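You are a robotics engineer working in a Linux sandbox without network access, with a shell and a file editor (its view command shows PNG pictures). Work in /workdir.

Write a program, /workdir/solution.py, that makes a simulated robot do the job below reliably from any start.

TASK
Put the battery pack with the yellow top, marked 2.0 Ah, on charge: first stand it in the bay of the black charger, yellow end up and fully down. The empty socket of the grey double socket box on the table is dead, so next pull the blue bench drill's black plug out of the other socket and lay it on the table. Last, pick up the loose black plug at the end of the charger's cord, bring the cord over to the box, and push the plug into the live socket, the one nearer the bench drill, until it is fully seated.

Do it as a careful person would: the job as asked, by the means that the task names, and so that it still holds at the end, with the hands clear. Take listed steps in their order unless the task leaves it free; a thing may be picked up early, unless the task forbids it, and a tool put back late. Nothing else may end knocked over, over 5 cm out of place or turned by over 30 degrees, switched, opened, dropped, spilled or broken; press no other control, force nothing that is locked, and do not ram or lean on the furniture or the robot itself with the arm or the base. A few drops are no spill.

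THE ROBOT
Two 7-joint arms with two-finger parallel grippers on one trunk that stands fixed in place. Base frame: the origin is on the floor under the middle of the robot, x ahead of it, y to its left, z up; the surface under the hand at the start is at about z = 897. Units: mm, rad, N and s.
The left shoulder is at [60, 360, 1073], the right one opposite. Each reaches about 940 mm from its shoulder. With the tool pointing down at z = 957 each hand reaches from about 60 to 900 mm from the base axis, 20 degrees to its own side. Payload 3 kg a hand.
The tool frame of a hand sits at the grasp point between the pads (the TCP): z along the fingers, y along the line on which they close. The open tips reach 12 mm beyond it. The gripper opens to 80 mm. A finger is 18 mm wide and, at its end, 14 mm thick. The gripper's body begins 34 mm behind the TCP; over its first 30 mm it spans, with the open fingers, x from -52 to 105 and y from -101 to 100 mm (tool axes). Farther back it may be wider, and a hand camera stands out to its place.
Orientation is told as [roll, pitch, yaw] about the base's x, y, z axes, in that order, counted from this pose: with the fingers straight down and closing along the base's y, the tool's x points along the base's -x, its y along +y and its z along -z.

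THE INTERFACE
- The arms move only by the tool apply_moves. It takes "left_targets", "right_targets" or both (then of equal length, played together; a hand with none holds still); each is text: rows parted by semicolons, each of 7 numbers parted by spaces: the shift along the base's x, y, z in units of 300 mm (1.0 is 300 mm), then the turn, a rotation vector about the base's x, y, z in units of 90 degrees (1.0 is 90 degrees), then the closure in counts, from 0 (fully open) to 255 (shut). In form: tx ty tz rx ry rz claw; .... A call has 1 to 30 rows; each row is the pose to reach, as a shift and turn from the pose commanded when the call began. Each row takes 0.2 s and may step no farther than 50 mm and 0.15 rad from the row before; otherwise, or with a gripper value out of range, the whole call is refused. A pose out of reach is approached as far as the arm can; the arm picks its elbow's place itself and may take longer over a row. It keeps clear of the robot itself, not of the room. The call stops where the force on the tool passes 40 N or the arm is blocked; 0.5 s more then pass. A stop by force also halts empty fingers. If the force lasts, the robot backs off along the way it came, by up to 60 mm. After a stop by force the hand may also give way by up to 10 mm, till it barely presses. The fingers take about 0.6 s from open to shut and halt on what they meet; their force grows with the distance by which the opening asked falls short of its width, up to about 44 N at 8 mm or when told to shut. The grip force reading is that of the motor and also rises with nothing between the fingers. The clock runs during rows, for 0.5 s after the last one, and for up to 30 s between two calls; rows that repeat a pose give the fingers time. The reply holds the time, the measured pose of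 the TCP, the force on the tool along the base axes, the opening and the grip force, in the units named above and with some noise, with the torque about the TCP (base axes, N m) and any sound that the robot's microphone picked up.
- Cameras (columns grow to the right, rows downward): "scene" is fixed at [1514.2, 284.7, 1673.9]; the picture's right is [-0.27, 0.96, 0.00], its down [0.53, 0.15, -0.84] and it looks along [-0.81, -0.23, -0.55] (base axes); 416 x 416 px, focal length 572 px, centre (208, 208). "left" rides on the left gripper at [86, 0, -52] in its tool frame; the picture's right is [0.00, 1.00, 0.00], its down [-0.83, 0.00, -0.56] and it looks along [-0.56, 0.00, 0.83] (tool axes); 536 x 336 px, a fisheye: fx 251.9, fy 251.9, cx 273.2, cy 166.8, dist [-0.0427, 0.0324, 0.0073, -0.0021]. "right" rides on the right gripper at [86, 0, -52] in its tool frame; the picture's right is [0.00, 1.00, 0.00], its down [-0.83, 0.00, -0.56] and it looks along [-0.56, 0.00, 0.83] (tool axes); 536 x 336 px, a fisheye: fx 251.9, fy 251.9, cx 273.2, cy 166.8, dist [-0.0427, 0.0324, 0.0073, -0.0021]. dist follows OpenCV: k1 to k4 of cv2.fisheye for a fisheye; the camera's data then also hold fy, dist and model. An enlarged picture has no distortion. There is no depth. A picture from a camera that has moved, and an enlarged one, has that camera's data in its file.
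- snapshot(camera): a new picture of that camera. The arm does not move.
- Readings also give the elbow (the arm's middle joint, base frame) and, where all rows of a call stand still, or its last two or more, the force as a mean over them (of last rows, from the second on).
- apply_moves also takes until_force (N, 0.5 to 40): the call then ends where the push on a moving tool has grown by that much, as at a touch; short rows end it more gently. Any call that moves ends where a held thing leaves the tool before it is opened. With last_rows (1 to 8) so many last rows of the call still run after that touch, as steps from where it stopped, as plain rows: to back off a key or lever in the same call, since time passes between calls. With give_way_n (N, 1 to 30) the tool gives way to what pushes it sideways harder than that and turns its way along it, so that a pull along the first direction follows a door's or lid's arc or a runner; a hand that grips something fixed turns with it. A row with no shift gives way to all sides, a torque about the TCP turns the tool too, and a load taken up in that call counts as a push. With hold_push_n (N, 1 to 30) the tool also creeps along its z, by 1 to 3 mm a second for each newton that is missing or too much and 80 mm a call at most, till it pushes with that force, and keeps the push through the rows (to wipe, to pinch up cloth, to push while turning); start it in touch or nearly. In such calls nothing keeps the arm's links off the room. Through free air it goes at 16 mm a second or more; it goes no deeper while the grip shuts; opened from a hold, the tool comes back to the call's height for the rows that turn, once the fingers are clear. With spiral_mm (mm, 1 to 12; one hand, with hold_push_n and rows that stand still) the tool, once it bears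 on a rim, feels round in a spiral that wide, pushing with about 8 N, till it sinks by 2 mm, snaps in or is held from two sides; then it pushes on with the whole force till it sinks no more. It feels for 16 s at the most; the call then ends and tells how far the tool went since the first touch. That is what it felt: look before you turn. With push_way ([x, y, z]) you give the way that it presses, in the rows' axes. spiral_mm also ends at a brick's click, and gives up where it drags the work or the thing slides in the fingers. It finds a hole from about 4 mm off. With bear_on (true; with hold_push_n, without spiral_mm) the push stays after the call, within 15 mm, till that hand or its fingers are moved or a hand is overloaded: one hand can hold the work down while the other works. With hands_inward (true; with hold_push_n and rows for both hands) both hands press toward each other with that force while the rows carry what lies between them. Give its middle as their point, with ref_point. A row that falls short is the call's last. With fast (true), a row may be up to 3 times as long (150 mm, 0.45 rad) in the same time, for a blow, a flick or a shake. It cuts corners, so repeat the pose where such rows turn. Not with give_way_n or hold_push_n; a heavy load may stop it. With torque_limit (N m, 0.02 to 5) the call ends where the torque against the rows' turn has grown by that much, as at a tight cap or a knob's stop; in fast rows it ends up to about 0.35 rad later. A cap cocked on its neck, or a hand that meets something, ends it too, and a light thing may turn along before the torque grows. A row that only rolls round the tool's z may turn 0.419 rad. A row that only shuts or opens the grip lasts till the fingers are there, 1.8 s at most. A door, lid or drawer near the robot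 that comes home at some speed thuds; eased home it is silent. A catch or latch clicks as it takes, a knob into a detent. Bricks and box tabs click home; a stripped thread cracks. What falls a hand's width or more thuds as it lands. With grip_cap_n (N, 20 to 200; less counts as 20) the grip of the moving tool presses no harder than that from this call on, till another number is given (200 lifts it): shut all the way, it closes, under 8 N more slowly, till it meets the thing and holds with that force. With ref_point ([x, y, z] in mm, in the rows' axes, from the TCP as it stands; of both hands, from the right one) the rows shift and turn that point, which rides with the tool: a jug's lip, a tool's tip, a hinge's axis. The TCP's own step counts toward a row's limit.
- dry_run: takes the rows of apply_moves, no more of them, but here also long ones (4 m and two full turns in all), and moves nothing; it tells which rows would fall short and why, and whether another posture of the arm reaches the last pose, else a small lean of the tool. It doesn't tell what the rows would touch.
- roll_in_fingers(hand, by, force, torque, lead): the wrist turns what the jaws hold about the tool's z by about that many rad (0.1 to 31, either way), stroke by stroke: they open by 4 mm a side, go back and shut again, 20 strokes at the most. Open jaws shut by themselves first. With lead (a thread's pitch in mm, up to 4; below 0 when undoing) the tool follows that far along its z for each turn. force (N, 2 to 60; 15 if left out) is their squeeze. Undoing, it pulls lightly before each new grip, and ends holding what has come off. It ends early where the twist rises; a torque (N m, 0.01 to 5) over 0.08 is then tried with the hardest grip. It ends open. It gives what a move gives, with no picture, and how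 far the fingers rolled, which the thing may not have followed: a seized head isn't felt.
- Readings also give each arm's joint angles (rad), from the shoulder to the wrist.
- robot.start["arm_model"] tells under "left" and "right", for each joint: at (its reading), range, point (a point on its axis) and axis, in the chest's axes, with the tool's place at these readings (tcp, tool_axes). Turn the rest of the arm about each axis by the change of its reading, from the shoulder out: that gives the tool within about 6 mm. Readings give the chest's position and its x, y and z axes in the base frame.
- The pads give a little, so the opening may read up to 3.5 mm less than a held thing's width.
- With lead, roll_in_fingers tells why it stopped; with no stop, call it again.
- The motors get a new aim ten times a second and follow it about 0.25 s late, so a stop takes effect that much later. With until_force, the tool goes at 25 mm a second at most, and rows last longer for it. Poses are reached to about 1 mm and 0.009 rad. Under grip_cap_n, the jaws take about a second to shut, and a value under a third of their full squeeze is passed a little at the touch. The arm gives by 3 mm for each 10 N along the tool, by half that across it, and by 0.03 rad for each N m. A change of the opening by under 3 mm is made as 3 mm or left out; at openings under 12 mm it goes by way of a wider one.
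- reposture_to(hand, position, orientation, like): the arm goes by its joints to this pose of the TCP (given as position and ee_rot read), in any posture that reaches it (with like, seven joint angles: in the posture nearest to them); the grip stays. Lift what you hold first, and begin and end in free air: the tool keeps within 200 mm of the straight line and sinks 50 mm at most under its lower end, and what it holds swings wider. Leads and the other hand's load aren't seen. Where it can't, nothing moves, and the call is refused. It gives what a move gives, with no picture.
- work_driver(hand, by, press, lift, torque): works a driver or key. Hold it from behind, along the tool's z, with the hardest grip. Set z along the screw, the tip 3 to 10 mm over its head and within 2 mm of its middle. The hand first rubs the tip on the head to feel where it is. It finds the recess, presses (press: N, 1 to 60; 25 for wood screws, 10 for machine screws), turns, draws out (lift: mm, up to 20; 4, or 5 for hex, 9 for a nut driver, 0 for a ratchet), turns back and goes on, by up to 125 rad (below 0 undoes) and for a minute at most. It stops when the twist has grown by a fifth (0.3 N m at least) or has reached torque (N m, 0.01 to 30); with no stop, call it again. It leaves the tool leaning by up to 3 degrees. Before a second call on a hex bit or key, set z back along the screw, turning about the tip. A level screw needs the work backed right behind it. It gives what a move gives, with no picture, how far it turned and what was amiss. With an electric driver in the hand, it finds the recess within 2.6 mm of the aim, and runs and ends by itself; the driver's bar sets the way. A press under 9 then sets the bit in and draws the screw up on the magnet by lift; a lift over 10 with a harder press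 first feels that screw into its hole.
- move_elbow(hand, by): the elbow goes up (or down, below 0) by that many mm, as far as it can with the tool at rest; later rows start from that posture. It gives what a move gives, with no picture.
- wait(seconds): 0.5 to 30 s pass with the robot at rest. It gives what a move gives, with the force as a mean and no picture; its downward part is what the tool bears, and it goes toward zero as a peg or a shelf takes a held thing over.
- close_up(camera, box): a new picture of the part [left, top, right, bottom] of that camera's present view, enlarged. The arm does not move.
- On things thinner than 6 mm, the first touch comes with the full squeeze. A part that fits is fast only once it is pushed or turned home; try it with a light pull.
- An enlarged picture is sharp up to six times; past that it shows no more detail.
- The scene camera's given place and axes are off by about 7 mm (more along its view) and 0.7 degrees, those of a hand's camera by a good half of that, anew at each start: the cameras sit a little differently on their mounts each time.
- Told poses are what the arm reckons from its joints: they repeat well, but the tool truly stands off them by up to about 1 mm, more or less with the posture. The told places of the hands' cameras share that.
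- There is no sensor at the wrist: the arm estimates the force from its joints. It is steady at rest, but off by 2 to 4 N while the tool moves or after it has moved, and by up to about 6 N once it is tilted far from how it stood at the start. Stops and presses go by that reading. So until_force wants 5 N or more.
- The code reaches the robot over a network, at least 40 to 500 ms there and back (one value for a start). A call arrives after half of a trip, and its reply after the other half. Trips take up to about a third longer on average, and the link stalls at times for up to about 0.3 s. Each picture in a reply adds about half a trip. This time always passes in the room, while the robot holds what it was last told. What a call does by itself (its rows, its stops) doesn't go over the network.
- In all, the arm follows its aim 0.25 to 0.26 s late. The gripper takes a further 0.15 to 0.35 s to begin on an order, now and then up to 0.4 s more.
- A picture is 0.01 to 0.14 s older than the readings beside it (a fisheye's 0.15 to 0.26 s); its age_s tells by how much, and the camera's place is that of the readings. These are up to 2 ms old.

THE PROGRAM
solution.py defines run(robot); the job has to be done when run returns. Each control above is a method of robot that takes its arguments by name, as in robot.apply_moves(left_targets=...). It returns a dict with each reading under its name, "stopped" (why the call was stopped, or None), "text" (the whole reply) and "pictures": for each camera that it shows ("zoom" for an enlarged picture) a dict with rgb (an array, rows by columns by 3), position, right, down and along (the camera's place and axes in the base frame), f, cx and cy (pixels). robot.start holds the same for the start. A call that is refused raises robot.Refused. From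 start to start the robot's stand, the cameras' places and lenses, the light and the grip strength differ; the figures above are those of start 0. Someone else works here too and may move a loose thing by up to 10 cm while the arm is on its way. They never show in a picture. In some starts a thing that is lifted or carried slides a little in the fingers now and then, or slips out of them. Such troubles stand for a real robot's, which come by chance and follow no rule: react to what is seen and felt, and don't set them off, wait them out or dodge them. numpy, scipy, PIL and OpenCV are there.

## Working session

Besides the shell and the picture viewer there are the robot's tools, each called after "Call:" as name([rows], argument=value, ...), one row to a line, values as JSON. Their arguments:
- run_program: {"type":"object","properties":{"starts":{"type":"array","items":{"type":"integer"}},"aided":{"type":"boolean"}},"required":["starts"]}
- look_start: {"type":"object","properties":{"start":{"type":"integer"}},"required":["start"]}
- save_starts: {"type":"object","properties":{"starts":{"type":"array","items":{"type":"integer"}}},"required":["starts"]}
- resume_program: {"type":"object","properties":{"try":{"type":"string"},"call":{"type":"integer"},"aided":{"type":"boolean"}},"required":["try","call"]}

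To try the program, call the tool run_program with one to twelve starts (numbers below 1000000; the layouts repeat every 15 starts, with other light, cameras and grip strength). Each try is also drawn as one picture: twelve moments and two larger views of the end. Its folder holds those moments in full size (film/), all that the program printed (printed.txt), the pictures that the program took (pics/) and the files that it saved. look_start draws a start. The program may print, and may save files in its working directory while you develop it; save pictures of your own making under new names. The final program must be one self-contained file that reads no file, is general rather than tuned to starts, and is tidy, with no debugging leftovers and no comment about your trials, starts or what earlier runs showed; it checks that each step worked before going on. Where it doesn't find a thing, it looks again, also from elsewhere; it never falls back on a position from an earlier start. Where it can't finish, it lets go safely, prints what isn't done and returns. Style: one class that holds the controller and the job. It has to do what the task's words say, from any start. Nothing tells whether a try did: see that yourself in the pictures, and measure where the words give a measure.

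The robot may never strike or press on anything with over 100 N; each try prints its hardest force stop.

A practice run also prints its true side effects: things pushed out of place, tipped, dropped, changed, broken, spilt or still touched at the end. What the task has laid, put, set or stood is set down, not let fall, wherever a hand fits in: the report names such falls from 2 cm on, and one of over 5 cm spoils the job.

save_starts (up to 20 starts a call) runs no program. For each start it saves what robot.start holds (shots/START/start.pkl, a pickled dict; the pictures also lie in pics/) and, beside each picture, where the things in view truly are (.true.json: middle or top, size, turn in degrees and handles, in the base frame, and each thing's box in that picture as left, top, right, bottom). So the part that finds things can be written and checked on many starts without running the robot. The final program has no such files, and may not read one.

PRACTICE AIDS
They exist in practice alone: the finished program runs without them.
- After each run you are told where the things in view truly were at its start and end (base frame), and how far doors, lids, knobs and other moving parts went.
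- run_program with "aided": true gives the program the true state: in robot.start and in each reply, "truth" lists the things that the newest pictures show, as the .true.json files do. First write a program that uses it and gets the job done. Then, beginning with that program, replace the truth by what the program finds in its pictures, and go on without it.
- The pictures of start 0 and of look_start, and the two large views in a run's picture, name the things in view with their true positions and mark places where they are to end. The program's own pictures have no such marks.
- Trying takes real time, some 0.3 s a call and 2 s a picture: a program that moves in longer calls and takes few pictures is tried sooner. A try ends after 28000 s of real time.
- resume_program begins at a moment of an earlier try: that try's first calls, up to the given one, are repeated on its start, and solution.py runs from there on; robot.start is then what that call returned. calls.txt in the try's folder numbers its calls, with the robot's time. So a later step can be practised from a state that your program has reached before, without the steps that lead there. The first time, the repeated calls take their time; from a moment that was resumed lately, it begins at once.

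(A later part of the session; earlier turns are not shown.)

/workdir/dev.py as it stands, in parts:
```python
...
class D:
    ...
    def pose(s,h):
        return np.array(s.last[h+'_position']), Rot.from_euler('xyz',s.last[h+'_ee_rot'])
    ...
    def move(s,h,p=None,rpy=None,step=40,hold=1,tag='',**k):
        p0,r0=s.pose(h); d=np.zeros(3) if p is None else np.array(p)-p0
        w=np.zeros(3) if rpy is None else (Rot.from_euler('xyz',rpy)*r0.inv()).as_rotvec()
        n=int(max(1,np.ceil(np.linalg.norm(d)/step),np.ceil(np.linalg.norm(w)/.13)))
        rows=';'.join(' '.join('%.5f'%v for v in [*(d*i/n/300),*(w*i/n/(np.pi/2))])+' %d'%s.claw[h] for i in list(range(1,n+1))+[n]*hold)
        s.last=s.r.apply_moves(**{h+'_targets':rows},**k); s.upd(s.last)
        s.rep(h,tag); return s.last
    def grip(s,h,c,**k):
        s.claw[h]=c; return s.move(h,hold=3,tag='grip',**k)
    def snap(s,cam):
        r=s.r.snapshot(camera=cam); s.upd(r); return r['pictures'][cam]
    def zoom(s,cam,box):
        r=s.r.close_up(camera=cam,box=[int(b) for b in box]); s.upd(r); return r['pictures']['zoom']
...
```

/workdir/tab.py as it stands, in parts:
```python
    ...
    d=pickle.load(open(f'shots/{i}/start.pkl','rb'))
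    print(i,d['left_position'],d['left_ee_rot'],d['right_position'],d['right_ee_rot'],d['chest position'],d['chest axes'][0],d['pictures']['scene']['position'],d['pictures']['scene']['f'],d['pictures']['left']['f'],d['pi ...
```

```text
 r 36.2 [714.7, -209.8, 930.1] op 35.6 Fz -0.3  stopped in row 7 (right hand): the force on the tool changed by as much as was asked; the commanded pose now l drill plug:(715, -210, 919, -90, 0) charger plug:(528, -81, 918, 36, 22)
grip r 38.2 [714.7, -209.7, 930.2] op 54.5 Fz -0.3   drill plug:(717, -207, 918, -103, 19) charger plug:(529, -81, 918, 43, 22)
 r 40.1 [715.3, -210.3, 1049.6] op 54.5 Fz -0.5   
over r 42.8 [559.7, -113.7, 1029.8] op 79.6 Fz -0.2   
over r 45.7 [552.4, -105.3, 1001.2] op 79.6 Fz 0.0   
over r 46.8 [552.0, -105.9, 1000.9] op 79.6 Fz -0.7   
 r 48.5 [531.0, -84.3, 928.6] op 79.6 Fz -2.0   
grip r 50.6 [531.0, -84.4, 928.6] op 35.6 Fz -1.9   charger plug:(528, -81, 918, 43, 22)
lift r 52.1 [529.6, -80.8, 950.3] op 35.6 Fz 0.9   drill plug:(717, -207, 918, -103, 20) charger plug:(530, -81, 939, 43, 1)
carry r 54.8 [664.6, -110.7, 991.6] op 35.6 Fz 0.2   charger plug:(665, -111, 980, -23, 0)
carry r 57.5 [799.9, -139.7, 992.7] op 35.6 Fz 1.5   charger plug:(800, -140, 981, -90, 0)
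carry r 58.6 [799.9, -139.9, 991.7] op 35.6 Fz 1.7   
 r 59.7 [799.9, -140.1, 988.8] op 35.6 Fz 1.4   charger plug:(800, -140, 978, -90, 0)
push r 64.0 [799.6, -139.9, 969.8] op 35.6 Fz 23.1   charger plug:(800, -140, 959, -90, 1)
grip r 67.2 [799.7, -139.9, 969.9] op 80.0 Fz 1.5   
 r 68.8 [800.0, -139.8, 1045.2] op 80.0 Fz 2.4

start 10: the program ran to its end; ended at 76 s after 33 calls; force stops 0; side effects: none; picture: runs/006_start10/film.png
truly, at the start (base frame, mm): battery pack middle [460.0, 270.0, 943.0], turned 90.0 degrees; charger bay top [630.0, 170.0, 918.0], turned 90.0 degrees; drill plug middle [750.0, -140.0, 955.0], turned -90.0 degrees; charger plug middle [483.0, -69.0, 919.0], turned 91.0 degrees; socket middle [750.0, -140.0, 940.0], turned 90.0 degrees; battery charger middle [647.0, 170.0, 922.0], turned 90.0 degrees; drill cord middle [720.0, -245.0, 966.0]; wooden mallet middle [640.0, -430.0, 927.0], turned 180.0 degrees; charger cord middle [486.0, 12.0, 905.0]; wood oil beaker middle [900.0, 290.0, 967.0], turned 99.0 degrees
truly, at the end (base frame, mm): battery pack middle [632.0, 170.0, 963.0], turned 90.0 degrees; charger bay top [630.0, 170.0, 918.0], turned 90.0 degrees; drill plug middle [667.0, -208.0, 918.0], turned -105.0 degrees; charger plug middle [750.0, -140.0, 959.0], turned -90.0 degrees; socket middle [750.0, -140.0, 940.0], turned 90.0 degrees; drill cord middle [673.0, -261.0, 969.0]; charger cord middle [527.0, 5.0, 917.0]; safety goggles middle [500.0, 650.0, 934.0], turned 90.0 degrees; battery charger middle [647.0, 170.0, 922.0], turned 90.0 degrees; wooden mallet middle [640.0, -430.0, 927.0], turned 180.0 degrees; steel parts dish middle [1130.0, -70.0, 918.0], turned 90.0 degrees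; bolt middle [1095.0, 40.0, 906.0], turned 90.0 degrees; bolt middle [1123.0, 40.0, 906.0], turned 94.0 degrees; battery pack middle [1010.0, 210.0, 943.0], turned 115.0 degrees
55.9 Fz -3.5   battery pack:(461, 269, 1003, 90, 0)
carry l 11.8 [629.8, 170.8, 1029.0] op 55.9 Fz -2.2   battery pack:(630, 171, 1004, 90, 0)
carry l 13.1 [630.0, 169.7, 1028.9] op 55.9 Fz -2.5   battery pack:(630, 170, 1004, 90, 0)
put l 16.7 [630.9, 169.9, 988.5] op 55.9 Fz -1.0  stopped in row 13 (left hand): the force on the tool changed by as much as was asked; the commanded pose now l battery pack:(631, 170, 964, 90, 0)
grip l 18.9 [630.8, 170.0, 988.5] op 80.0 Fz -1.1   battery pack:(632, 170, 963, 90, 1)
 l 20.6 [629.4, 169.9, 1100.9] op 80.0 Fz -0.8   
 l 23.3 [480.3, 379.9, 1148.5] op 80.0 Fz -0.5   
 r 26.4 [750.0, -140.3, 1029.6] op 80.0 Fz 0.5   
 r 28.3 [750.4, -140.0, 966.2] op 80.0 Fz -0.1   
grip r 30.7 [750.4, -139.8, 966.4] op 35.6 Fz 0.2   
pull r 33.2 [749.6, -139.7, 993.9] op 35.6 Fz -1.5 pop  drill plug:(749, -140, 982, -90, 0) charger plug:(483, -69, 919, 93, 5)
carry r 35.9 [664.9, -210.2, 994.1] op 35.6 Fz -0.3   drill plug:(665, -210, 983, -90, 0) charger plug:(478, -75, 919, 53, 9)
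 r 37.9 [665.5, -210.2, 940.2] op 35.6 Fz -0.2   drill plug:(665, -210, 929, -90, 0) charger plug:(476, -77, 919, 44, 7)
 r 40.2 [665.3, -210.0, 931.2] op 35.6 Fz 1.1  stopped in row 7 (right hand): the force on the tool changed by as much as was asked; the commanded pose now l drill plug:(665, -210, 919, -90, 0) charger plug:(475, -76, 919, 43, 5)
grip r 42.3 [665.3, -210.0, 931.2] op 54.6 Fz 1.0   drill plug:(667, -208, 918, -105, 19) charger plug:(476, -78, 919, 50, 10)
 r 44.4 [664.4, -210.3, 1049.9] op 54.6 Fz -0.5   
over r 47.6 [491.7, -90.8, 1037.4] op 79.6 Fz -1.0   
over r 50.7 [488.0, -88.5, 1006.8] op 79.6 Fz 0.1   
over r 52.1 [488.6, -87.9, 1008.0] op 79.6 Fz 0.6   
 r 54.1 [477.1, -79.0, 929.9] op 79.6 Fz 0.9   
grip r 56.2 [477.1, -79.1, 930.1] op 35.6 Fz 1.0   
lift r 57.8 [476.4, -77.8, 950.4] op 35.6 Fz -1.7   drill plug:(667, -208, 918, -105, 20) charger plug:(477, -78, 939, 50, 1)
carry r 60.9 [612.6, -109.1, 991.3] op 35.6 Fz -1.7   charger plug:(613, -110, 980, -19, 1)
carry r 64.0 [750.2, -140.0, 991.5] op 35.8 Fz -1.1   charger plug:(750, -140, 981, -89, 1)
carry r 65.3 [750.1, -139.9, 992.6] op 35.8 Fz -0.7   charger plug:(750, -140, 982, -89, 1)
 r 66.7 [750.1, -140.1, 989.0] op 35.8 Fz -1.2   charger plug:(750, -140, 978, -89, 1)
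push r 71.4 [750.5, -139.8, 969.7] op 35.8 Fz 21.8   charger plug:(750, -140, 959, -90, 0)
grip r 74.2 [750.8, -140.0, 969.2] op 79.7 Fz -0.2   
 r 75.9 [749.4, -140.4, 1045.8] op 79.7 Fz -0.4

start 11: the program ran to its end; ended at 73 s after 32 calls; force stops 0; side effects: none; picture: runs/006_start11/film.png
truly, at the start (base frame, mm): battery pack middle [460.0, 320.0, 943.0], turned 90.0 degrees; charger bay top [630.0, 220.0, 918.0], turned 90.0 degrees; drill plug middle [750.0, -90.0, 955.0], turned -90.0 degrees; charger plug middle [483.0, -19.0, 919.0], turned 91.0 degrees; socket middle [750.0, -90.0, 940.0], turned 90.0 degrees; drill cord middle [720.0, -195.0, 966.0]; wooden mallet middle [640.0, -380.0, 927.0], turned 180.0 degrees; battery charger middle [647.0, 220.0, 922.0], turned 90.0 degrees; charger cord middle [486.0, 62.0, 905.0]
truly, at the end (base frame, mm): battery pack middle [460.0, 310.0, 943.0], turned 87.0 degrees; charger bay top [630.0, 220.0, 918.0], turned 90.0 degrees; drill plug middle [667.0, -159.0, 918.0], turned -105.0 degrees; charger plug middle [750.0, -90.0, 959.0], turned -90.0 degrees; socket middle [750.0, -90.0, 940.0], turned 90.0 degrees; drill cord middle [673.0, -211.0, 969.0]; charger cord middle [526.0, 55.0, 917.0]; battery charger middle [647.0, 220.0, 922.0], turned 90.0 degrees; wooden mallet middle [640.0, -380.0, 927.0], turned 180.0 degrees; safety goggles middle [500.0, 700.0, 934.0], turned 90.0 degrees; steel parts dish middle [1130.0, -20.0, 918.0], turned 90.0 degrees; bolt middle [1095.0, 90.0, 906.0], turned 90.0 degrees; bolt middle [1123.0, 90.0, 906.0], turned 94.0 degrees; battery pack middle [1010.0, 260.0, 943.0], turned 115.0 degrees
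 
over l 3.5 [460.5, 319.8, 1039.9] op 80.0 Fz -0.9   
 l 5.2 [459.4, 320.1, 966.9] op 80.0 Fz -1.2   
grip l 7.4 [459.3, 320.1, 966.8] op 55.8 Fz -1.4   
lift l 9.0 [459.8, 319.5, 1029.5] op 42.1 Fz -1.7  stopped in row 4 (left hand): the held thing left the tool; the commanded pose is now the measured one battery pack:(460, 310, 943, 87, 0)
carry l 11.7 [630.4, 219.9, 1028.6] op 0.0 Fz -1.4   
carry l 13.0 [630.1, 220.2, 1029.1] op 0.0 Fz -1.6   
grip l 15.6 [630.1, 220.2, 1028.8] op 79.6 Fz -1.7   
 l 17.2 [629.4, 219.8, 1100.6] op 79.6 Fz -0.6   
 l 19.6 [479.9, 380.4, 1149.4] op 79.6 Fz -1.5   
 r 22.3 [750.2, -90.6, 1030.1] op 80.0 Fz -0.8   
 r 24.3 [750.0, -90.0, 966.0] op 80.0 Fz 0.2   
grip r 26.4 [749.9, -90.0, 966.1] op 35.5 Fz 0.3   
pull r 29.0 [749.6, -89.2, 993.8] op 35.5 Fz -0.4 pop  drill plug:(750, -89, 982, -90, 0) charger plug:(483, -19, 919, 93, 5)
carry r 31.7 [665.6, -160.4, 994.2] op 35.5 Fz -0.8   drill plug:(666, -161, 983, -90, 0) charger plug:(478, -25, 919, 53, 8)
 r 33.7 [664.8, -159.9, 940.3] op 35.5 Fz 0.3   drill plug:(665, -160, 929, -90, 0) charger plug:(476, -27, 919, 44, 7)
 r 36.0 [665.3, -160.3, 930.5] op 35.5 Fz 2.7  stopped in row 7 (right hand): the force on the tool changed by as much as was asked; the commanded pose now l drill plug:(665, -160, 919, -90, 0) charger plug:(475, -26, 919, 44, 5)
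grip r 38.2 [664.6, -159.8, 930.8] op 54.6 Fz 1.5   drill plug:(667, -159, 918, -105, 19) charger plug:(477, -27, 919, 50, 9)
 r 40.3 [664.9, -160.8, 1049.9] op 54.6 Fz 0.2   
over r 43.4 [491.5, -38.7, 1037.4] op 79.6 Fz 0.1   
over r 46.5 [488.0, -36.4, 1007.6] op 79.6 Fz -0.1   
over r 47.9 [488.0, -36.3, 1007.8] op 79.6 Fz -0.1   
 r 49.8 [478.0, -27.2, 930.8] op 79.6 Fz 1.3   
grip r 52.5 [478.2, -27.2, 930.7] op 35.5 Fz 0.7   charger plug:(478, -27, 919, 50, 9)
lift r 54.1 [476.9, -27.5, 949.1] op 35.5 Fz -1.2   drill plug:(667, -159, 918, -105, 20) charger plug:(478, -28, 938, 50, 1)
carry r 57.2 [613.8, -58.3, 992.5] op 35.5 Fz 0.3   charger plug:(613, -59, 981, -20, 1)
carry r 60.5 [750.0, -90.0, 992.1] op 35.5 Fz -0.4   charger plug:(749, -90, 981, -90, 1)
carry r 61.9 [750.0, -90.0, 991.9] op 35.5 Fz -0.2   
 r 63.2 [750.7, -90.5, 989.0] op 35.5 Fz 0.1   charger plug:(750, -90, 978, -89, 1)
push r 67.9 [750.9, -90.0, 969.6] op 35.5 Fz 25.5   charger plug:(750, -90, 958, -90, 1)
grip r 71.1 [751.0, -90.0, 969.6] op 80.0 Fz 2.2   charger plug:(750, -90, 959, -90, 0)
 r 72.8 [750.1, -89.5, 1046.1] op 80.0 Fz 0.5

start 12: the program ran to its end; ended at 67 s after 33 calls; force stops 0; side effects: none; picture: runs/006_start12/film.png
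truly, at the start (base frame, mm): battery pack middle [460.0, 270.0, 943.0], turned 90.0 degrees; charger bay top [630.0, 170.0, 918.0], turned 90.0 degrees; drill plug middle [750.0, -140.0, 955.0], turned -90.0 degrees; charger plug middle [483.0, -69.0, 919.0], turned 91.0 degrees; socket middle [750.0, -140.0, 940.0], turned 90.0 degrees; battery charger middle [647.0, 170.0, 922.0], turned 90.0 degrees; drill cord middle [720.0, -244.0, 966.0]; charger cord middle [486.0, 12.0, 905.0]; wooden mallet middle [640.0, -430.0, 927.0], turned -180.0 degrees; wood oil beaker middle [900.0, 290.0, 967.0], turned 99.0 degrees
truly, at the end (base frame, mm): battery pack middle [632.0, 171.0, 963.0], turned 90.0 degrees; charger bay top [630.0, 170.0, 918.0], turned 90.0 degrees; drill plug middle [666.0, -208.0, 918.0], turned -105.0 degrees; charger plug middle [750.0, -140.0, 954.0], turned -90.0 degrees; socket middle [750.0, -140.0, 940.0], turned 90.0 degrees; drill cord middle [673.0, -261.0, 969.0]; charger cord middle [527.0, 5.0, 916.0]; safety goggles middle [500.0, 650.0, 934.0], turned 90.0 degrees; battery charger middle [647.0, 170.0, 922.0], turned 90.0 degrees; wooden mallet middle [640.0, -430.0, 927.0], turned -180.0 degrees; steel parts dish middle [1130.0, -70.0, 918.0], turned 90.0 degrees; bolt middle [1095.0, 40.0, 906.0], turned 90.0 degrees; bolt middle [1123.0, 40.0, 906.0], turned 94.0 degrees; battery pack middle [1010.0, 210.0, 943.0], turned 115.0 degrees
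 Fz -0.3   
 l 4.5 [459.5, 269.5, 966.9] op 80.0 Fz -0.8   
grip l 6.3 [459.5, 269.6, 967.0] op 56.0 Fz -0.8   
lift l 7.7 [460.1, 270.5, 1028.7] op 56.0 Fz -3.9   battery pack:(460, 271, 1005, 90, 0)
carry l 10.2 [629.8, 169.4, 1029.0] op 56.0 Fz -3.0   battery pack:(630, 170, 1005, 90, 0)
carry l 11.2 [630.5, 170.5, 1028.6] op 56.0 Fz -2.3   battery pack:(631, 171, 1005, 90, 0)
put l 14.4 [630.3, 169.9, 987.3] op 56.0 Fz 6.9   battery pack:(631, 171, 964, 90, 0)
grip l 16.9 [630.3, 169.9, 987.4] op 80.0 Fz -0.4   battery pack:(632, 171, 963, 90, 1)
 l 18.3 [629.2, 169.8, 1095.2] op 80.0 Fz 0.6   
 l 20.6 [479.5, 380.2, 1149.9] op 80.0 Fz -0.7   
 r 23.0 [749.6, -140.8, 1029.5] op 80.0 Fz 0.5   
 r 24.6 [750.4, -139.4, 966.7] op 80.0 Fz -1.0   
grip r 26.9 [750.5, -139.4, 966.7] op 35.5 Fz -0.9   
pull r 29.1 [749.8, -140.1, 993.5] op 35.5 Fz -0.8 pop  drill plug:(749, -141, 982, -90, 0) charger plug:(483, -69, 919, 92, 5)
carry r 31.5 [665.2, -210.4, 994.4] op 35.5 Fz 0.2   drill plug:(665, -211, 982, -90, 0) charger plug:(478, -74, 919, 53, 8)
 r 33.1 [664.7, -209.6, 939.9] op 35.5 Fz 0.4   drill plug:(664, -210, 928, -90, 0) charger plug:(476, -76, 919, 44, 7)
 r 35.4 [665.2, -209.6, 931.2] op 35.5 Fz 0.0  stopped in row 8 (right hand): the force on the tool changed by as much as was asked; the commanded pose now l drill plug:(665, -210, 920, -90, 0) charger plug:(475, -76, 919, 43, 5)
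grip r 37.2 [665.3, -209.7, 931.2] op 54.7 Fz -0.5   drill plug:(666, -208, 918, -105, 19) charger plug:(477, -77, 919, 50, 10)
 r 39.0 [664.5, -210.0, 1050.0] op 54.7 Fz -1.5   
over r 41.9 [493.0, -90.6, 1037.4] op 79.7 Fz -1.1   
over r 44.7 [488.6, -86.9, 1007.2] op 79.7 Fz 1.0   
over r 45.8 [489.6, -87.0, 1007.5] op 79.7 Fz 0.0   
 r 47.4 [478.4, -78.2, 930.4] op 79.7 Fz 0.9   
grip r 49.2 [478.4, -78.3, 930.3] op 35.5 Fz 0.9   
lift r 50.5 [477.2, -76.7, 950.0] op 35.5 Fz -1.8   charger plug:(477, -77, 939, 50, 1)
carry r 53.4 [613.7, -108.9, 991.6] op 35.5 Fz -1.0   charger plug:(614, -109, 980, -20, 0)
carry r 56.2 [749.5, -140.1, 992.0] op 35.8 Fz -0.8   charger plug:(750, -141, 981, -89, 0)
carry r 57.2 [750.3, -140.1, 991.9] op 35.8 Fz -0.3   charger plug:(751, -140, 981, -89, 1)
 r 58.3 [749.0, -139.8, 989.6] op 35.8 Fz 0.7   charger plug:(749, -140, 978, -89, 1)
push r 62.7 [749.7, -139.3, 965.6] op 35.8 Fz 18.5 snap  charger plug:(750, -140, 954, -90, 0)
grip r 65.8 [749.7, -139.3, 965.6] op 80.0 Fz 2.2   
 r 67.2 [749.8, -140.8, 1049.6] op 80.0 Fz 1.4
```

```bash
cd /workdir; for s in 2 7; do head -8 runs/006_start$s/printed.txt | cut -c1-200; done; ls runs/006_start2/film; python3 -c "
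from PIL import Image
print(Image.open('runs/006_start2/film/'+sorted(__import__('os').listdir('runs/006_start2/film'))[0]).size)"
```

```text
 l 0.0 [516.0, 296.3, 1212.7] op 79.9 Fz 0.0   battery pack:(460, 320, 943, 90, 0) battery charger:(647, 220, 922, 90, 0) socket:(750, -90, 940, 90, 0) drill plug:(750, -90, 955, -90, 0) charger plug:
over l 1.8 [460.3, 320.1, 1039.9] op 79.9 Fz 2.0   battery pack:(523, 335, 943, 90, 0)
over l 3.1 [522.6, 335.1, 1039.8] op 79.9 Fz 0.9   battery pack:(549, 341, 943, 90, 0)
 l 4.6 [523.2, 335.1, 967.5] op 79.9 Fz 1.0   
grip l 6.7 [523.2, 335.0, 967.6] op 55.9 Fz 1.0   battery pack:(550, 336, 943, 93, 0)
lift l 8.2 [523.3, 334.5, 1028.8] op 55.9 Fz -1.9   battery pack:(551, 336, 1004, 93, 0)
carry l 11.0 [630.1, 219.9, 1029.5] op 55.9 Fz -0.6   battery pack:(649, 220, 993, 89, 0) battery charger:(648, 220, 922, 90, 0)
carry l 12.1 [631.1, 220.1, 1029.3] op 55.9 Fz 0.1   battery pack:(650, 220, 993, 89, 0)
 l 0.0 [616.4, 276.2, 1163.5] op 80.0 Fz 0.0   battery pack:(460, 270, 943, 90, 0) battery charger:(647, 170, 922, 90, 0) socket:(750, -140, 940, 90, 0) drill plug:(750, -140, 955, -90, 0) charger plu
over l 1.8 [460.0, 269.4, 1040.0] op 80.0 Fz -0.9   
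over l 2.9 [460.1, 270.1, 1040.1] op 80.0 Fz -1.0   
 l 4.4 [460.1, 270.5, 967.2] op 80.0 Fz -0.3   
grip l 6.4 [459.6, 270.1, 967.1] op 55.8 Fz 0.0   
lift l 7.8 [459.7, 270.3, 1028.6] op 46.0 Fz 0.6  stopped in row 4 (left hand): the held thing left the tool; the commanded pose is now the measured one battery pack:(459, 276, 943, 86, 0)
carry l 10.3 [630.0, 169.5, 1028.6] op 0.0 Fz 0.7   
carry l 11.4 [629.8, 169.8, 1029.0] op 0.0 Fz 0.4   
00_0s.png
01_7s.png
02_12s.png
03_19s.png
04_25s.png
05_32s.png
06_32s.png
07_38s.png
08_43s.png
09_49s.png
10_55s.png
11_60s.png
(640, 400)
```

```bash
cd /workdir; cat > rec.py <<'E'
"""Development only: records every call and reply."""
import pickle
class Rec:
    def __init__(s,robot):
        s._r=robot; s.start=robot.start; s.Refused=robot.Refused; s.log=[('start',{},robot.start)]; s.tag=''
    def __getattr__(s,name):
        f=getattr(s._r,name)
        def g(**k):
            r=f(**k); r['tag']=s.tag; s.log.append((name,k,r)); return r
        return g
    def save(s):
        pickle.dump(s.log,open('log.pkl','wb'))
E
cat >> dev.py <<'E'
def fish(pic,P):
    c=(np.atleast_2d(P)-pic['position'])@np.array([pic['right'],pic['down'],pic['along']]).T
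    r=np.hypot(c[:,0],c[:,1]); th=np.arctan2(r,c[:,2]); k=pic['dist']
    td=th*(1+k[0]*th**2+k[1]*th**4+k[2]*th**6+k[3]*th**8)
    return c[:,:2]*(td/r)[:,None]*pic['f']+[pic['cx'],pic['cy']]
def aim(d,h,P,rad):
    p,r=d.pose(h); s=d.r.start['pictures'][h]
    pic=dict(s); pic['position']=p+r.apply([-86.4,0,51.6])
    r0=Rot.from_euler('xyz',d.r.start[h+'_ee_rot'])
    for k in('right','down','along'): pic[k]=(r*r0.inv()).apply(s[k])
    u=fish(pic,P)[0]; w=max(45,252*rad/np.linalg.norm(P-pic['position']))
    return d.zoom(h,[max(0,u[0]-w),max(0,u[1]-w),min(536,u[0]+w),min(336,u[1]+w)])
def view(d,h,P,off,yaw=0,pitch=0,rad=50):
    r=Rot.from_euler('xyz',(0,pitch,yaw)); cam=np.array(P)+Rot.from_euler('z',yaw).apply(off)
    d.move(h,cam-r.apply([-86.4,0,51.6]),(0,pitch,yaw),hold=2)
    return aim(d,h,np.array(P,float),rad)
E
cat > solution.py <<'E'
import sys; sys.path.insert(0,'/workdir')
from dev import *
from rec import Rec
class E(D):
    def rep(s,h,tag=''): pass
def run(robot):
    robot=Rec(robot)
    try: job(robot)
    finally: robot.save()
def job(robot):
    d=E(robot); T=d.T
    C=lambda n: np.array(T[n].get('centre',T[n].get('top')))
    def tag(t): robot.tag=t
    tag('survey')
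    d.move('left',[480,260,1200],(0,0,0),hold=2); d.snap('left')
    d.move('right',[530,-160,1200],(0,0,0),hold=2); d.snap('right')
    S=C('socket')*[1,1,0]+[0,115,951]
    cal=[([-150,0,250],0,0),([-100,0,150],0,0),([-60,60,160],-.9,0),([-60,-60,160],.9,0),([-190,0,130],0,-.35),([-20,0,170],0,.2)]
    tag('cal')
    d.move('left',[450,380,1200],(0,0,0))
    for off,yaw,pitch in cal: view(d,'right',S,off,yaw,pitch,40)
    tag('box'); view(d,'right',S-[0,57,0],[-120,0,260],0,0,150)
    tag('dplug'); P=C('drill plug')+[0,0,9.5]
    for off in ([-60,0,160],[-150,60,130]): view(d,'right',P,off)
    d.move('right',[480,-300,1200],(0,0,0))
    tag('cal')
    for off,yaw,pitch in cal: view(d,'left',S,off,yaw-.5,pitch,40)
    tag('charger'); P=C('battery charger')
    for off in ([-40,0,260],[-150,100,200]): view(d,'left',P,off,rad=120)
    tag('battery')
    for off in ([-40,0,220],[-150,100,170]): view(d,'left',C('battery pack'),off,rad=80)
    for i in range(2):
        b=C('battery pack'); d.move('left',[b[0],b[1],1030],(0,0,0)); aim(d,'left',b,80)
    d.move('left',[b[0],b[1],967],(0,0,0),step=25); aim(d,'left',b,70)
    d.grip('left',255); tag('bhand')
    d.move('left',[b[0],b[1],967+75],(0,0,0),step=25); d.zoom('left',[140,90,406,336])
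    if d.last['left_opening']>30:
        bay=C('charger bay')
        d.move('left',[bay[0],bay[1],967+75],(0,0,0),step=20); d.zoom('left',[140,90,406,336]); aim(d,'left',C('battery charger'),100)
        e=(bay-C('battery pack'))*[1,1,0]
        d.move('left',d.pose('left')[0]+e); d.move('left',np.r_[d.pose('left')[0][:2],980],step=4,until_force=10)
    d.grip('left',0); d.move('left',d.pose('left')[0]+[0,0,70]); tag('bdone'); aim(d,'left',C('battery pack'),90)
    d.move('left',[480,380,1150],(0,0,0))
    p=C('socket')*[1,1,0]
    d.move('right',[p[0],p[1],1030],(0,0,0))
    d.move('right',[p[0],p[1],967],(0,0,0),step=20)
    d.grip('right',255); tag('dhand'); d.zoom('right',[190,150,356,336])
    d.move('right',[p[0],p[1],996],(0,0,0),step=4)
    q=p+[-85,-70,0]
    d.move('right',[q[0],q[1],996],(0,0,0),step=15); d.zoom('right',[190,150,356,336])
    if d.last['right_opening']>30:
        d.move('right',[q[0],q[1],950],(0,0,0),step=15)
        d.move('right',[q[0],q[1],925],(0,0,0),step=3,until_force=5)
    d.grip('right',80)
    d.move('right',[q[0],q[1],1050],(0,0,0),step=25)
    d.claw['right']=0
    tag('dlaid'); view(d,'right',C('drill plug')+[0,0,9],[-80,0,180]); view(d,'right',C('drill plug')+[0,0,9],[-140,100,160])
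    tag('live')
    for off in ([-50,0,150],[-130,0,130]): view(d,'right',p+[0,0,951],off,rad=40)
    tag('survey2'); d.move('right',[530,-160,1200],(0,0,0),hold=2); d.snap('right')
    tag('cplug')
    for off in ([-20,0,180],[-140,0,130],[-50,120,140],[-50,-120,140]): view(d,'right',C('charger plug')+[0,0,9],off)
    tag('cpre')
    for i in range(3):
        c=C('charger plug'); yaw=np.radians(T['charger plug']['yaw']+90); t=np.radians(min(25,T['charger plug']['tilt']))
        R=Rot.from_euler('xyz',(0,-t,yaw)); up=R.apply([0,0,1])
        d.move('right',c+up*(70 if i else 120),(0,-t,yaw) if i else (0,0,yaw/2))
    aim(d,'right',c+up*9.5,50)
    d.move('right',c+up*12,(0,-t,yaw),step=20); d.zoom('right',[190,150,356,336])
    d.grip('right',255); tag('chand')
    d.move('right',[c[0],c[1],950],(0,0,yaw),step=20); d.zoom('right',[190,150,356,336])
    m=(c+p)/2
    d.move('right',[m[0],m[1],1005],(0,0,yaw/2),step=20)
    d.move('right',[p[0],p[1],1005],(0,0,0),step=20); d.zoom('right',[190,150,356,336])
    if d.last['right_opening']>30:
        tag('cside'); view(d,'left',C('charger plug'),[-230,0,110],-1.2,-.3,50)
        d.move('left',[480,380,1150],(0,0,0))
        e=(p-C('charger plug'))*[1,1,0]; q=d.pose('right')[0]*[1,1,0]+e
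        d.move('right',q+[0,0,1000],(0,0,0),step=20)
        d.move('right',q+[0,0,940],(0,0,0),step=2.5,until_force=36)
        print(d.last['stopped'],d.last.get('heard'),d.last['right_position'],d.last['right_ft_force'])
    d.grip('right',0)
    d.move('right',p+[0,0,1060],(0,0,0)); tag('cdone'); aim(d,'right',C('charger plug'),50)
E
```

```text
(no output)
```

Call:
run_program(starts=[0,2,7], aided=true)

```text
start 0: the program ran to its end; ended at 160 s after 111 calls; force stops 0; side effects: none; picture: runs/007_start0/film.png
truly, at the start (base frame, mm): battery pack middle [510.0, 270.0, 943.0], turned 90.0 degrees; charger bay top [680.0, 170.0, 918.0], turned 90.0 degrees; drill plug middle [800.0, -140.0, 955.0], turned -90.0 degrees; charger plug middle [533.0, -69.0, 919.0], turned 91.0 degrees; socket middle [800.0, -140.0, 940.0], turned 90.0 degrees; drill cord middle [770.0, -244.0, 966.0]; battery charger middle [697.0, 170.0, 922.0], turned 90.0 degrees; charger cord middle [536.0, 12.0, 905.0]; wooden mallet middle [690.0, -430.0, 927.0], turned -180.0 degrees; wood oil beaker middle [950.0, 290.0, 967.0], turned 99.0 degrees; brush pot middle [940.0, 430.0, 952.0], turned 114.0 degrees
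truly, at the end (base frame, mm): battery pack middle [682.0, 171.0, 963.0], turned 90.0 degrees; charger bay top [680.0, 170.0, 918.0], turned 90.0 degrees; drill plug middle [718.0, -208.0, 918.0], turned -104.0 degrees; charger plug middle [800.0, -140.0, 955.0], turned -90.0 degrees; socket middle [800.0, -140.0, 940.0], turned 90.0 degrees; drill cord middle [724.0, -262.0, 969.0]; charger cord middle [579.0, 3.0, 916.0]; battery charger middle [697.0, 170.0, 922.0], turned 90.0 degrees; safety goggles middle [550.0, 650.0, 934.0], turned 90.0 degrees; wooden mallet middle [690.0, -430.0, 927.0], turned -180.0 degrees; steel parts dish middle [1180.0, -70.0, 918.0], turned 90.0 degrees; bolt middle [1145.0, 40.0, 906.0], turned 90.0 degrees; bolt middle [1173.0, 40.0, 906.0], turned 94.0 degrees
stopped in row 25 (right hand): the force on the tool changed by as much as was asked; the commanded pose now lies on the row's line, as far along as the tool got snap [800.4, -139.6, 965.5] [-4.1, -1.6, 4.0]

start 2: the program crashed; ended at 72 s after 61 calls; force stops 0; side effects: none; picture: runs/007_start2/film.png
truly, at the start (base frame, mm): battery pack middle [460.0, 320.0, 943.0], turned 90.0 degrees; charger bay top [630.0, 220.0, 918.0], turned 90.0 degrees; drill plug middle [750.0, -90.0, 955.0], turned -90.0 degrees; charger plug middle [483.0, -19.0, 919.0], turned 91.0 degrees; socket middle [750.0, -90.0, 940.0], turned 90.0 degrees; drill cord middle [720.0, -194.0, 966.0]; battery charger middle [647.0, 220.0, 922.0], turned 90.0 degrees; wooden mallet middle [640.0, -380.0, 927.0], turned -180.0 degrees; charger cord middle [486.0, 62.0, 905.0]
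truly, at the end (base frame, mm): battery pack middle [459.0, 321.0, 943.0], turned 90.0 degrees; charger bay top [630.0, 220.0, 918.0], turned 90.0 degrees; drill plug middle [750.0, -90.0, 955.0], turned -90.0 degrees; charger plug middle [483.0, -19.0, 919.0], turned 91.0 degrees; socket middle [750.0, -90.0, 940.0], turned 90.0 degrees; battery charger middle [647.0, 220.0, 922.0], turned 90.0 degrees; wood oil beaker middle [900.0, 340.0, 967.0], turned 99.0 degrees; battery pack middle [1010.0, 260.0, 943.0], turned 115.0 degrees; wooden mallet middle [640.0, -380.0, 927.0], turned -180.0 degrees; bolt middle [1095.0, 90.0, 906.0], turned 90.0 degrees; drill cord middle [720.0, -194.0, 966.0]; charger cord middle [486.0, 62.0, 905.0]; bolt box middle [1110.0, 230.0, 923.0], turned 95.0 degrees; bolt middle [1123.0, 90.0, 906.0], turned 94.0 degrees; bolt middle [1151.0, 90.0, 906.0], turned 98.0 degrees; steel parts dish middle [1130.0, -20.0, 918.0], turned 90.0 degrees
Traceback (most recent call last):
  File "solution.py", line 8, in run
    try: job(robot)
         ~~~^^^^^^^
  File "solution.py", line 42, in job
    d.grip('left',0); d.move('left',d.pose('left')[0]+[0,0,70]); tag('bdone'); aim(d,'left',C('battery pack'),90)
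                                                                               ~~~^^^^^^^^^^^^^^^^^^^^^^^^^^^^^^^
  File "/workdir/dev.py", line 44, in aim
    return d.zoom(h,[max(0,u[0]-w),max(0,u[1]-w),min(536,u[0]+w),min(336,u[1]+w)])
           ~~~~~~^^^^^^^^^^^^^^^^^^^^^^^^^^^^^^^^^^^^^^^^^^^^^^^^^^^^^^^^^^^^^^^^^
  File "/workdir/dev.py", line 30, in zoom
    r=s.r.close_up(camera=cam,box=[int(b) for b in box]); s.upd(r); return r['pictures']['zoom']
  File "/workdir/rec.py", line 9, in g
    r=f(**k); r['tag']=s.tag; s.log.append((name,k,r)); return r
Refused: -153 is not a number from 0 to 336

start 7: the program ran to its end; ended at 149 s after 111 calls; force stops 0; side effects: none; picture: runs/007_start7/film.png
truly, at the start (base frame, mm): battery pack middle [460.0, 270.0, 943.0], turned 90.0 degrees; charger bay top [630.0, 170.0, 918.0], turned 90.0 degrees; drill plug middle [750.0, -140.0, 955.0], turned -90.0 degrees; charger plug middle [483.0, -69.0, 919.0], turned 91.0 degrees; socket middle [750.0, -140.0, 940.0], turned 90.0 degrees; battery charger middle [647.0, 170.0, 922.0], turned 90.0 degrees; wood oil beaker middle [900.0, 290.0, 967.0], turned 99.0 degrees; drill cord middle [720.0, -244.0, 966.0]; brush pot middle [890.0, 430.0, 952.0], turned 114.0 degrees; charger cord middle [486.0, 12.0, 905.0]; wooden mallet middle [640.0, -430.0, 927.0], turned -180.0 degrees; safety goggles middle [500.0, 650.0, 934.0], turned 90.0 degrees
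truly, at the end (base frame, mm): battery pack middle [632.0, 170.0, 963.0], turned 90.0 degrees; charger bay top [630.0, 170.0, 918.0], turned 90.0 degrees; drill plug middle [667.0, -208.0, 918.0], turned -102.0 degrees; charger plug middle [750.0, -140.0, 955.0], turned -90.0 degrees; socket middle [750.0, -140.0, 940.0], turned 90.0 degrees; drill cord middle [674.0, -265.0, 969.0]; charger cord middle [530.0, 3.0, 916.0]; safety goggles middle [500.0, 650.0, 934.0], turned 90.0 degrees; battery charger middle [647.0, 170.0, 922.0], turned 90.0 degrees; wooden mallet middle [640.0, -430.0, 927.0], turned -180.0 degrees; steel parts dish middle [1130.0, -70.0, 918.0], turned 90.0 degrees; bolt middle [1095.0, 40.0, 906.0], turned 90.0 degrees; bolt middle [1123.0, 40.0, 906.0], turned 94.0 degrees
stopped in row 24 (right hand): the force on the tool changed by as much as was asked; the commanded pose now lies on the row's line, as far along as the tool got snap [749.2, -138.7, 966.5] [-5.6, -3.1, 2.5]
```

```bash
cd /workdir; cat > logs.py <<'E'
import pickle,numpy as np,cv2
def load(run): return pickle.load(open(f'/workdir/runs/{run}/log.pkl','rb'))
def pics(run):
    out=[];last=None
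    for i,(n,k,r) in enumerate(load(run)):
        if 'left_position' in r: last=r
        if n in('snapshot','close_up'):
            p=list(r['pictures'].values())[0]
            T={t['name']:t for t in r.get('truth') or [] if not(t['name']=='battery pack' and t['centre'][0]>950)}
            out.append(dict(i=i,tag=r['tag'],hand=k['camera'],pic=p,T=T,read=last,box=k.get('box')))
    return out
def sheet(ims,out,cols=6,s=268,labels=None):
    rows=(len(ims)+cols-1)//cols; W=np.zeros((rows*s,cols*s,3),np.uint8)
    for j,im in enumerate(ims):
        if im.ndim==2: im=np.dstack([im]*3)
        k=s/max(im.shape[:2]); m=cv2.resize(im,None,fx=k,fy=k,interpolation=cv2.INTER_AREA)[:s,:s].copy()
        if labels: cv2.putText(m,str(labels[j]),(2,12),0,.45,(255,0,0),1)
        W[j//cols*s:j//cols*s+m.shape[0],j%cols*s:j%cols*s+m.shape[1]]=m
    cv2.imwrite(out,W[:,:,::-1])
E
python3 -c "
from logs import *
P=pics('007_start0'); sheet([p['pic']['rgb'] for p in P],'view/m.png',8,210,[f\"{j} {p['tag']}\" for j,p in enumerate(P)])"
```

```text
(no output)
```

View /workdir/view/m.png

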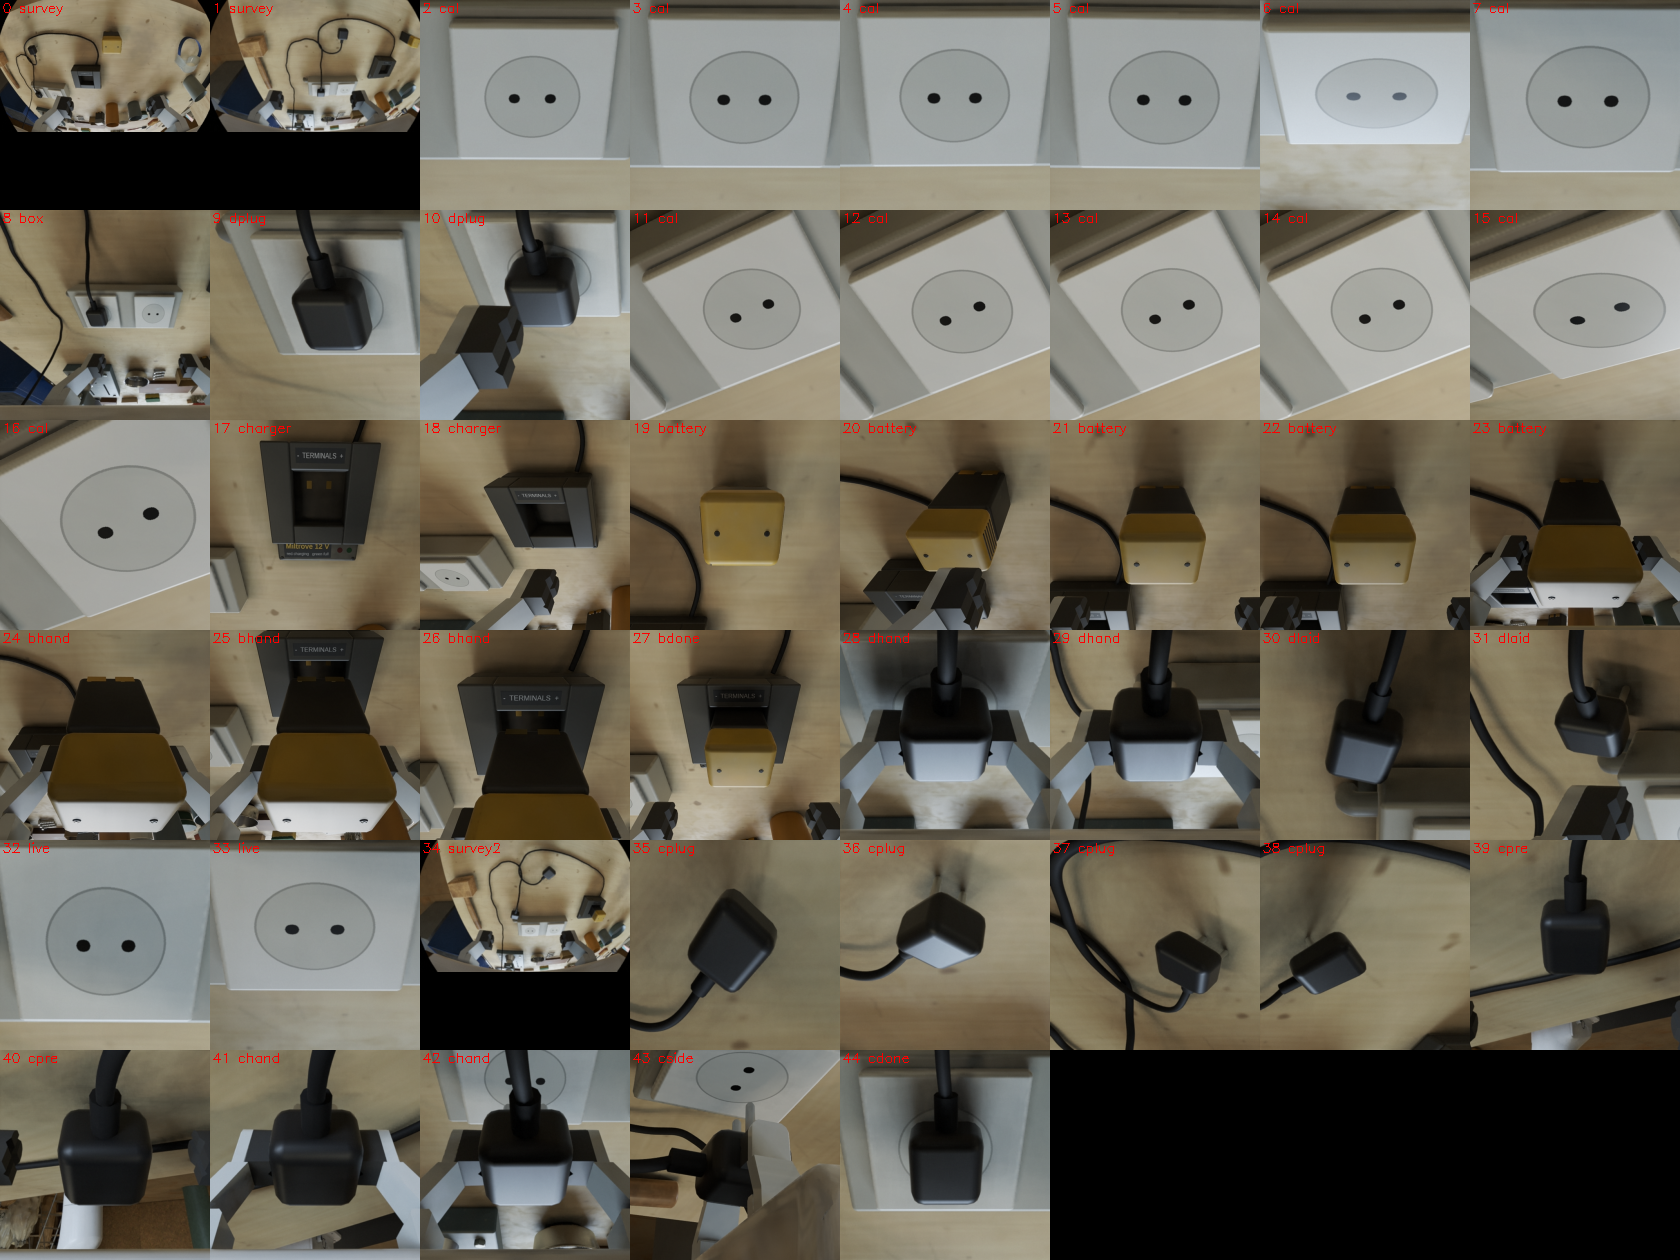

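```bash
cd /workdir; python3 -c "
from logs import *
P=pics('007_start0')
for j in list(range(2,8))+list(range(11,17)):
    p=P[j]; h=p['hand']; print(j,p['read'][h+'_position'],p['read'][h+'_ee_rot'],p['read']['stopped'],p['box'],{k:v for k,v in p['pic'].items() if k!='rgb'})
"
```

```text
2 [731.0, -28.4, 1150.5] [0.0, 0.0, 0.0] None [231, 111, 321, 201] {'position': array([ 644.6,  -28.1, 1202.3]), 'right': array([-1.e-04,  1.e+00, -9.e-04]), 'down': array([8.274e-01, 6.000e-04, 5.617e-01]), 'along': array([ 5.617e-01, -7.000e-04, -8.274e-01]), 'f': 1454.2, 'cx': 250.9, 'cy': 333.4, 'age_s': 0.207}
3 [747.4, -28.5, 1116.1] [0.002, -0.004, 0.002] None [231, 114, 321, 204] {'position': array([ 660.7,  -28.4, 1167.9]), 'right': array([-4.e-04,  1.e+00,  9.e-04]), 'down': array([ 8.249e-01, -1.000e-04,  5.652e-01]), 'along': array([ 0.5652,  0.0009, -0.8249]), 'f': 1456.2, 'cx': 250.6, 'cy': 315.1, 'age_s': 0.227}
4 [748.1, -28.2, 1115.5] [0.002, -0.005, -0.009] None [231, 114, 321, 204] {'position': array([ 661.5,  -27.5, 1166.5]), 'right': array([0.0083, 1.    , 0.0016]), 'down': array([ 0.824 , -0.0077,  0.5666]), 'along': array([ 0.5666, -0.0034, -0.824 ]), 'f': 1456.2, 'cx': 250.6, 'cy': 315.1, 'age_s': 0.236}
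5 [749.3, -28.7, 1114.4] [0.002, -0.005, 0.01] None [231, 113, 321, 203] {'position': array([ 662.6,  -29.6, 1165.5]), 'right': array([-0.0092,  1.    ,  0.0018]), 'down': array([0.8238, 0.0066, 0.5668]), 'along': array([ 0.5668,  0.0067, -0.8238]), 'f': 1456.2, 'cx': 250.6, 'cy': 321.1, 'age_s': 0.212}
6 [708.6, -25.1, 1062.0] [0.002, -0.347, -0.005] None [228, 128, 318, 218] {'position': array([ 609.9,  -24.8, 1081.1]), 'right': array([0.0044, 1.    , 0.0014]), 'down': array([ 0.5868, -0.0037,  0.8098]), 'along': array([ 0.8098, -0.0027, -0.5868]), 'f': 1458.3, 'cx': 269.0, 'cy': 229.9, 'age_s': 0.213}
7 [782.9, -25.6, 1057.5] [0.004, -0.071, 0.0] None [219, 99, 327, 207] {'position': array([ 692.7,  -25.5, 1103.1]), 'right': array([9.0e-04, 1.0e+00, 2.6e-03]), 'down': array([ 0.785 , -0.0023,  0.6194]), 'along': array([ 0.6194,  0.0016, -0.785 ]), 'f': 1193.8, 'cx': 268.7, 'cy': 338.3, 'age_s': 0.215}
11 [728.6, 24.2, 1151.1] [-0.002, 0.002, -0.48] None [219, 123, 309, 213] {'position': array([ 651.9,   64.9, 1203.4]), 'right': array([ 0.4618,  0.887 , -0.0021]), 'down': array([ 0.7348, -0.3813,  0.5609]), 'along': array([ 0.4967, -0.2606, -0.8279]), 'f': 1456.2, 'cx': 323.7, 'cy': 260.3, 'age_s': 0.218}
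12 [732.2, 22.2, 1142.4] [-0.002, -0.002, -0.48] None [219, 123, 309, 213] {'position': array([ 655.8,   62.3, 1194. ]), 'right': array([ 0.4615,  0.8871, -0.0021]), 'down': array([ 0.7345, -0.3808,  0.5617]), 'along': array([ 0.4976, -0.2609, -0.8273]), 'f': 1456.2, 'cx': 323.7, 'cy': 260.3, 'age_s': 0.237}
13 [732.2, 22.0, 1140.9] [-0.002, 0.0, -0.489] None [220, 124, 310, 214] {'position': array([ 656.3,   62.8, 1193.2]), 'right': array([ 0.4691,  0.8831, -0.0022]), 'down': array([ 0.7309, -0.3869,  0.5623]), 'along': array([ 0.4957, -0.2654, -0.827 ]), 'f': 1456.2, 'cx': 317.4, 'cy': 254.3, 'age_s': 0.209}
14 [732.8, 21.0, 1140.1] [-0.002, 0.0, -0.478] None [220, 124, 310, 214] {'position': array([ 656.1,   61.1, 1192.1]), 'right': array([ 0.461 ,  0.8873, -0.0023]), 'down': array([ 0.734 , -0.38  ,  0.5628]), 'along': array([ 0.4985, -0.2612, -0.8266]), 'f': 1456.2, 'cx': 317.4, 'cy': 254.3, 'age_s': 0.235}
15 [720.0, 19.2, 1062.2] [0.002, -0.353, -0.503] None [227, 127, 317, 217] {'position': array([ 633.2,   66.9, 1081.1]), 'right': array([4.817e-01, 8.763e-01, 1.000e-04]), 'down': array([ 0.5107, -0.2807,  0.8127]), 'along': array([ 0.7122, -0.3914, -0.5828]), 'f': 1460.3, 'cx': 275.4, 'cy': 235.8, 'age_s': 0.216}
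16 [774.5, -11.1, 1058.2] [0.0, -0.11, -0.505] None [221, 107, 326, 212] {'position': array([ 694.5,   33.3, 1100.2]), 'right': array([ 0.4839,  0.8752, -0.0009]), 'down': array([ 0.6656, -0.3674,  0.6495]), 'along': array([ 0.5681, -0.3148, -0.7604]), 'f': 1236.3, 'cx': 266.2, 'cy': 306.4, 'age_s': 0.216}
```

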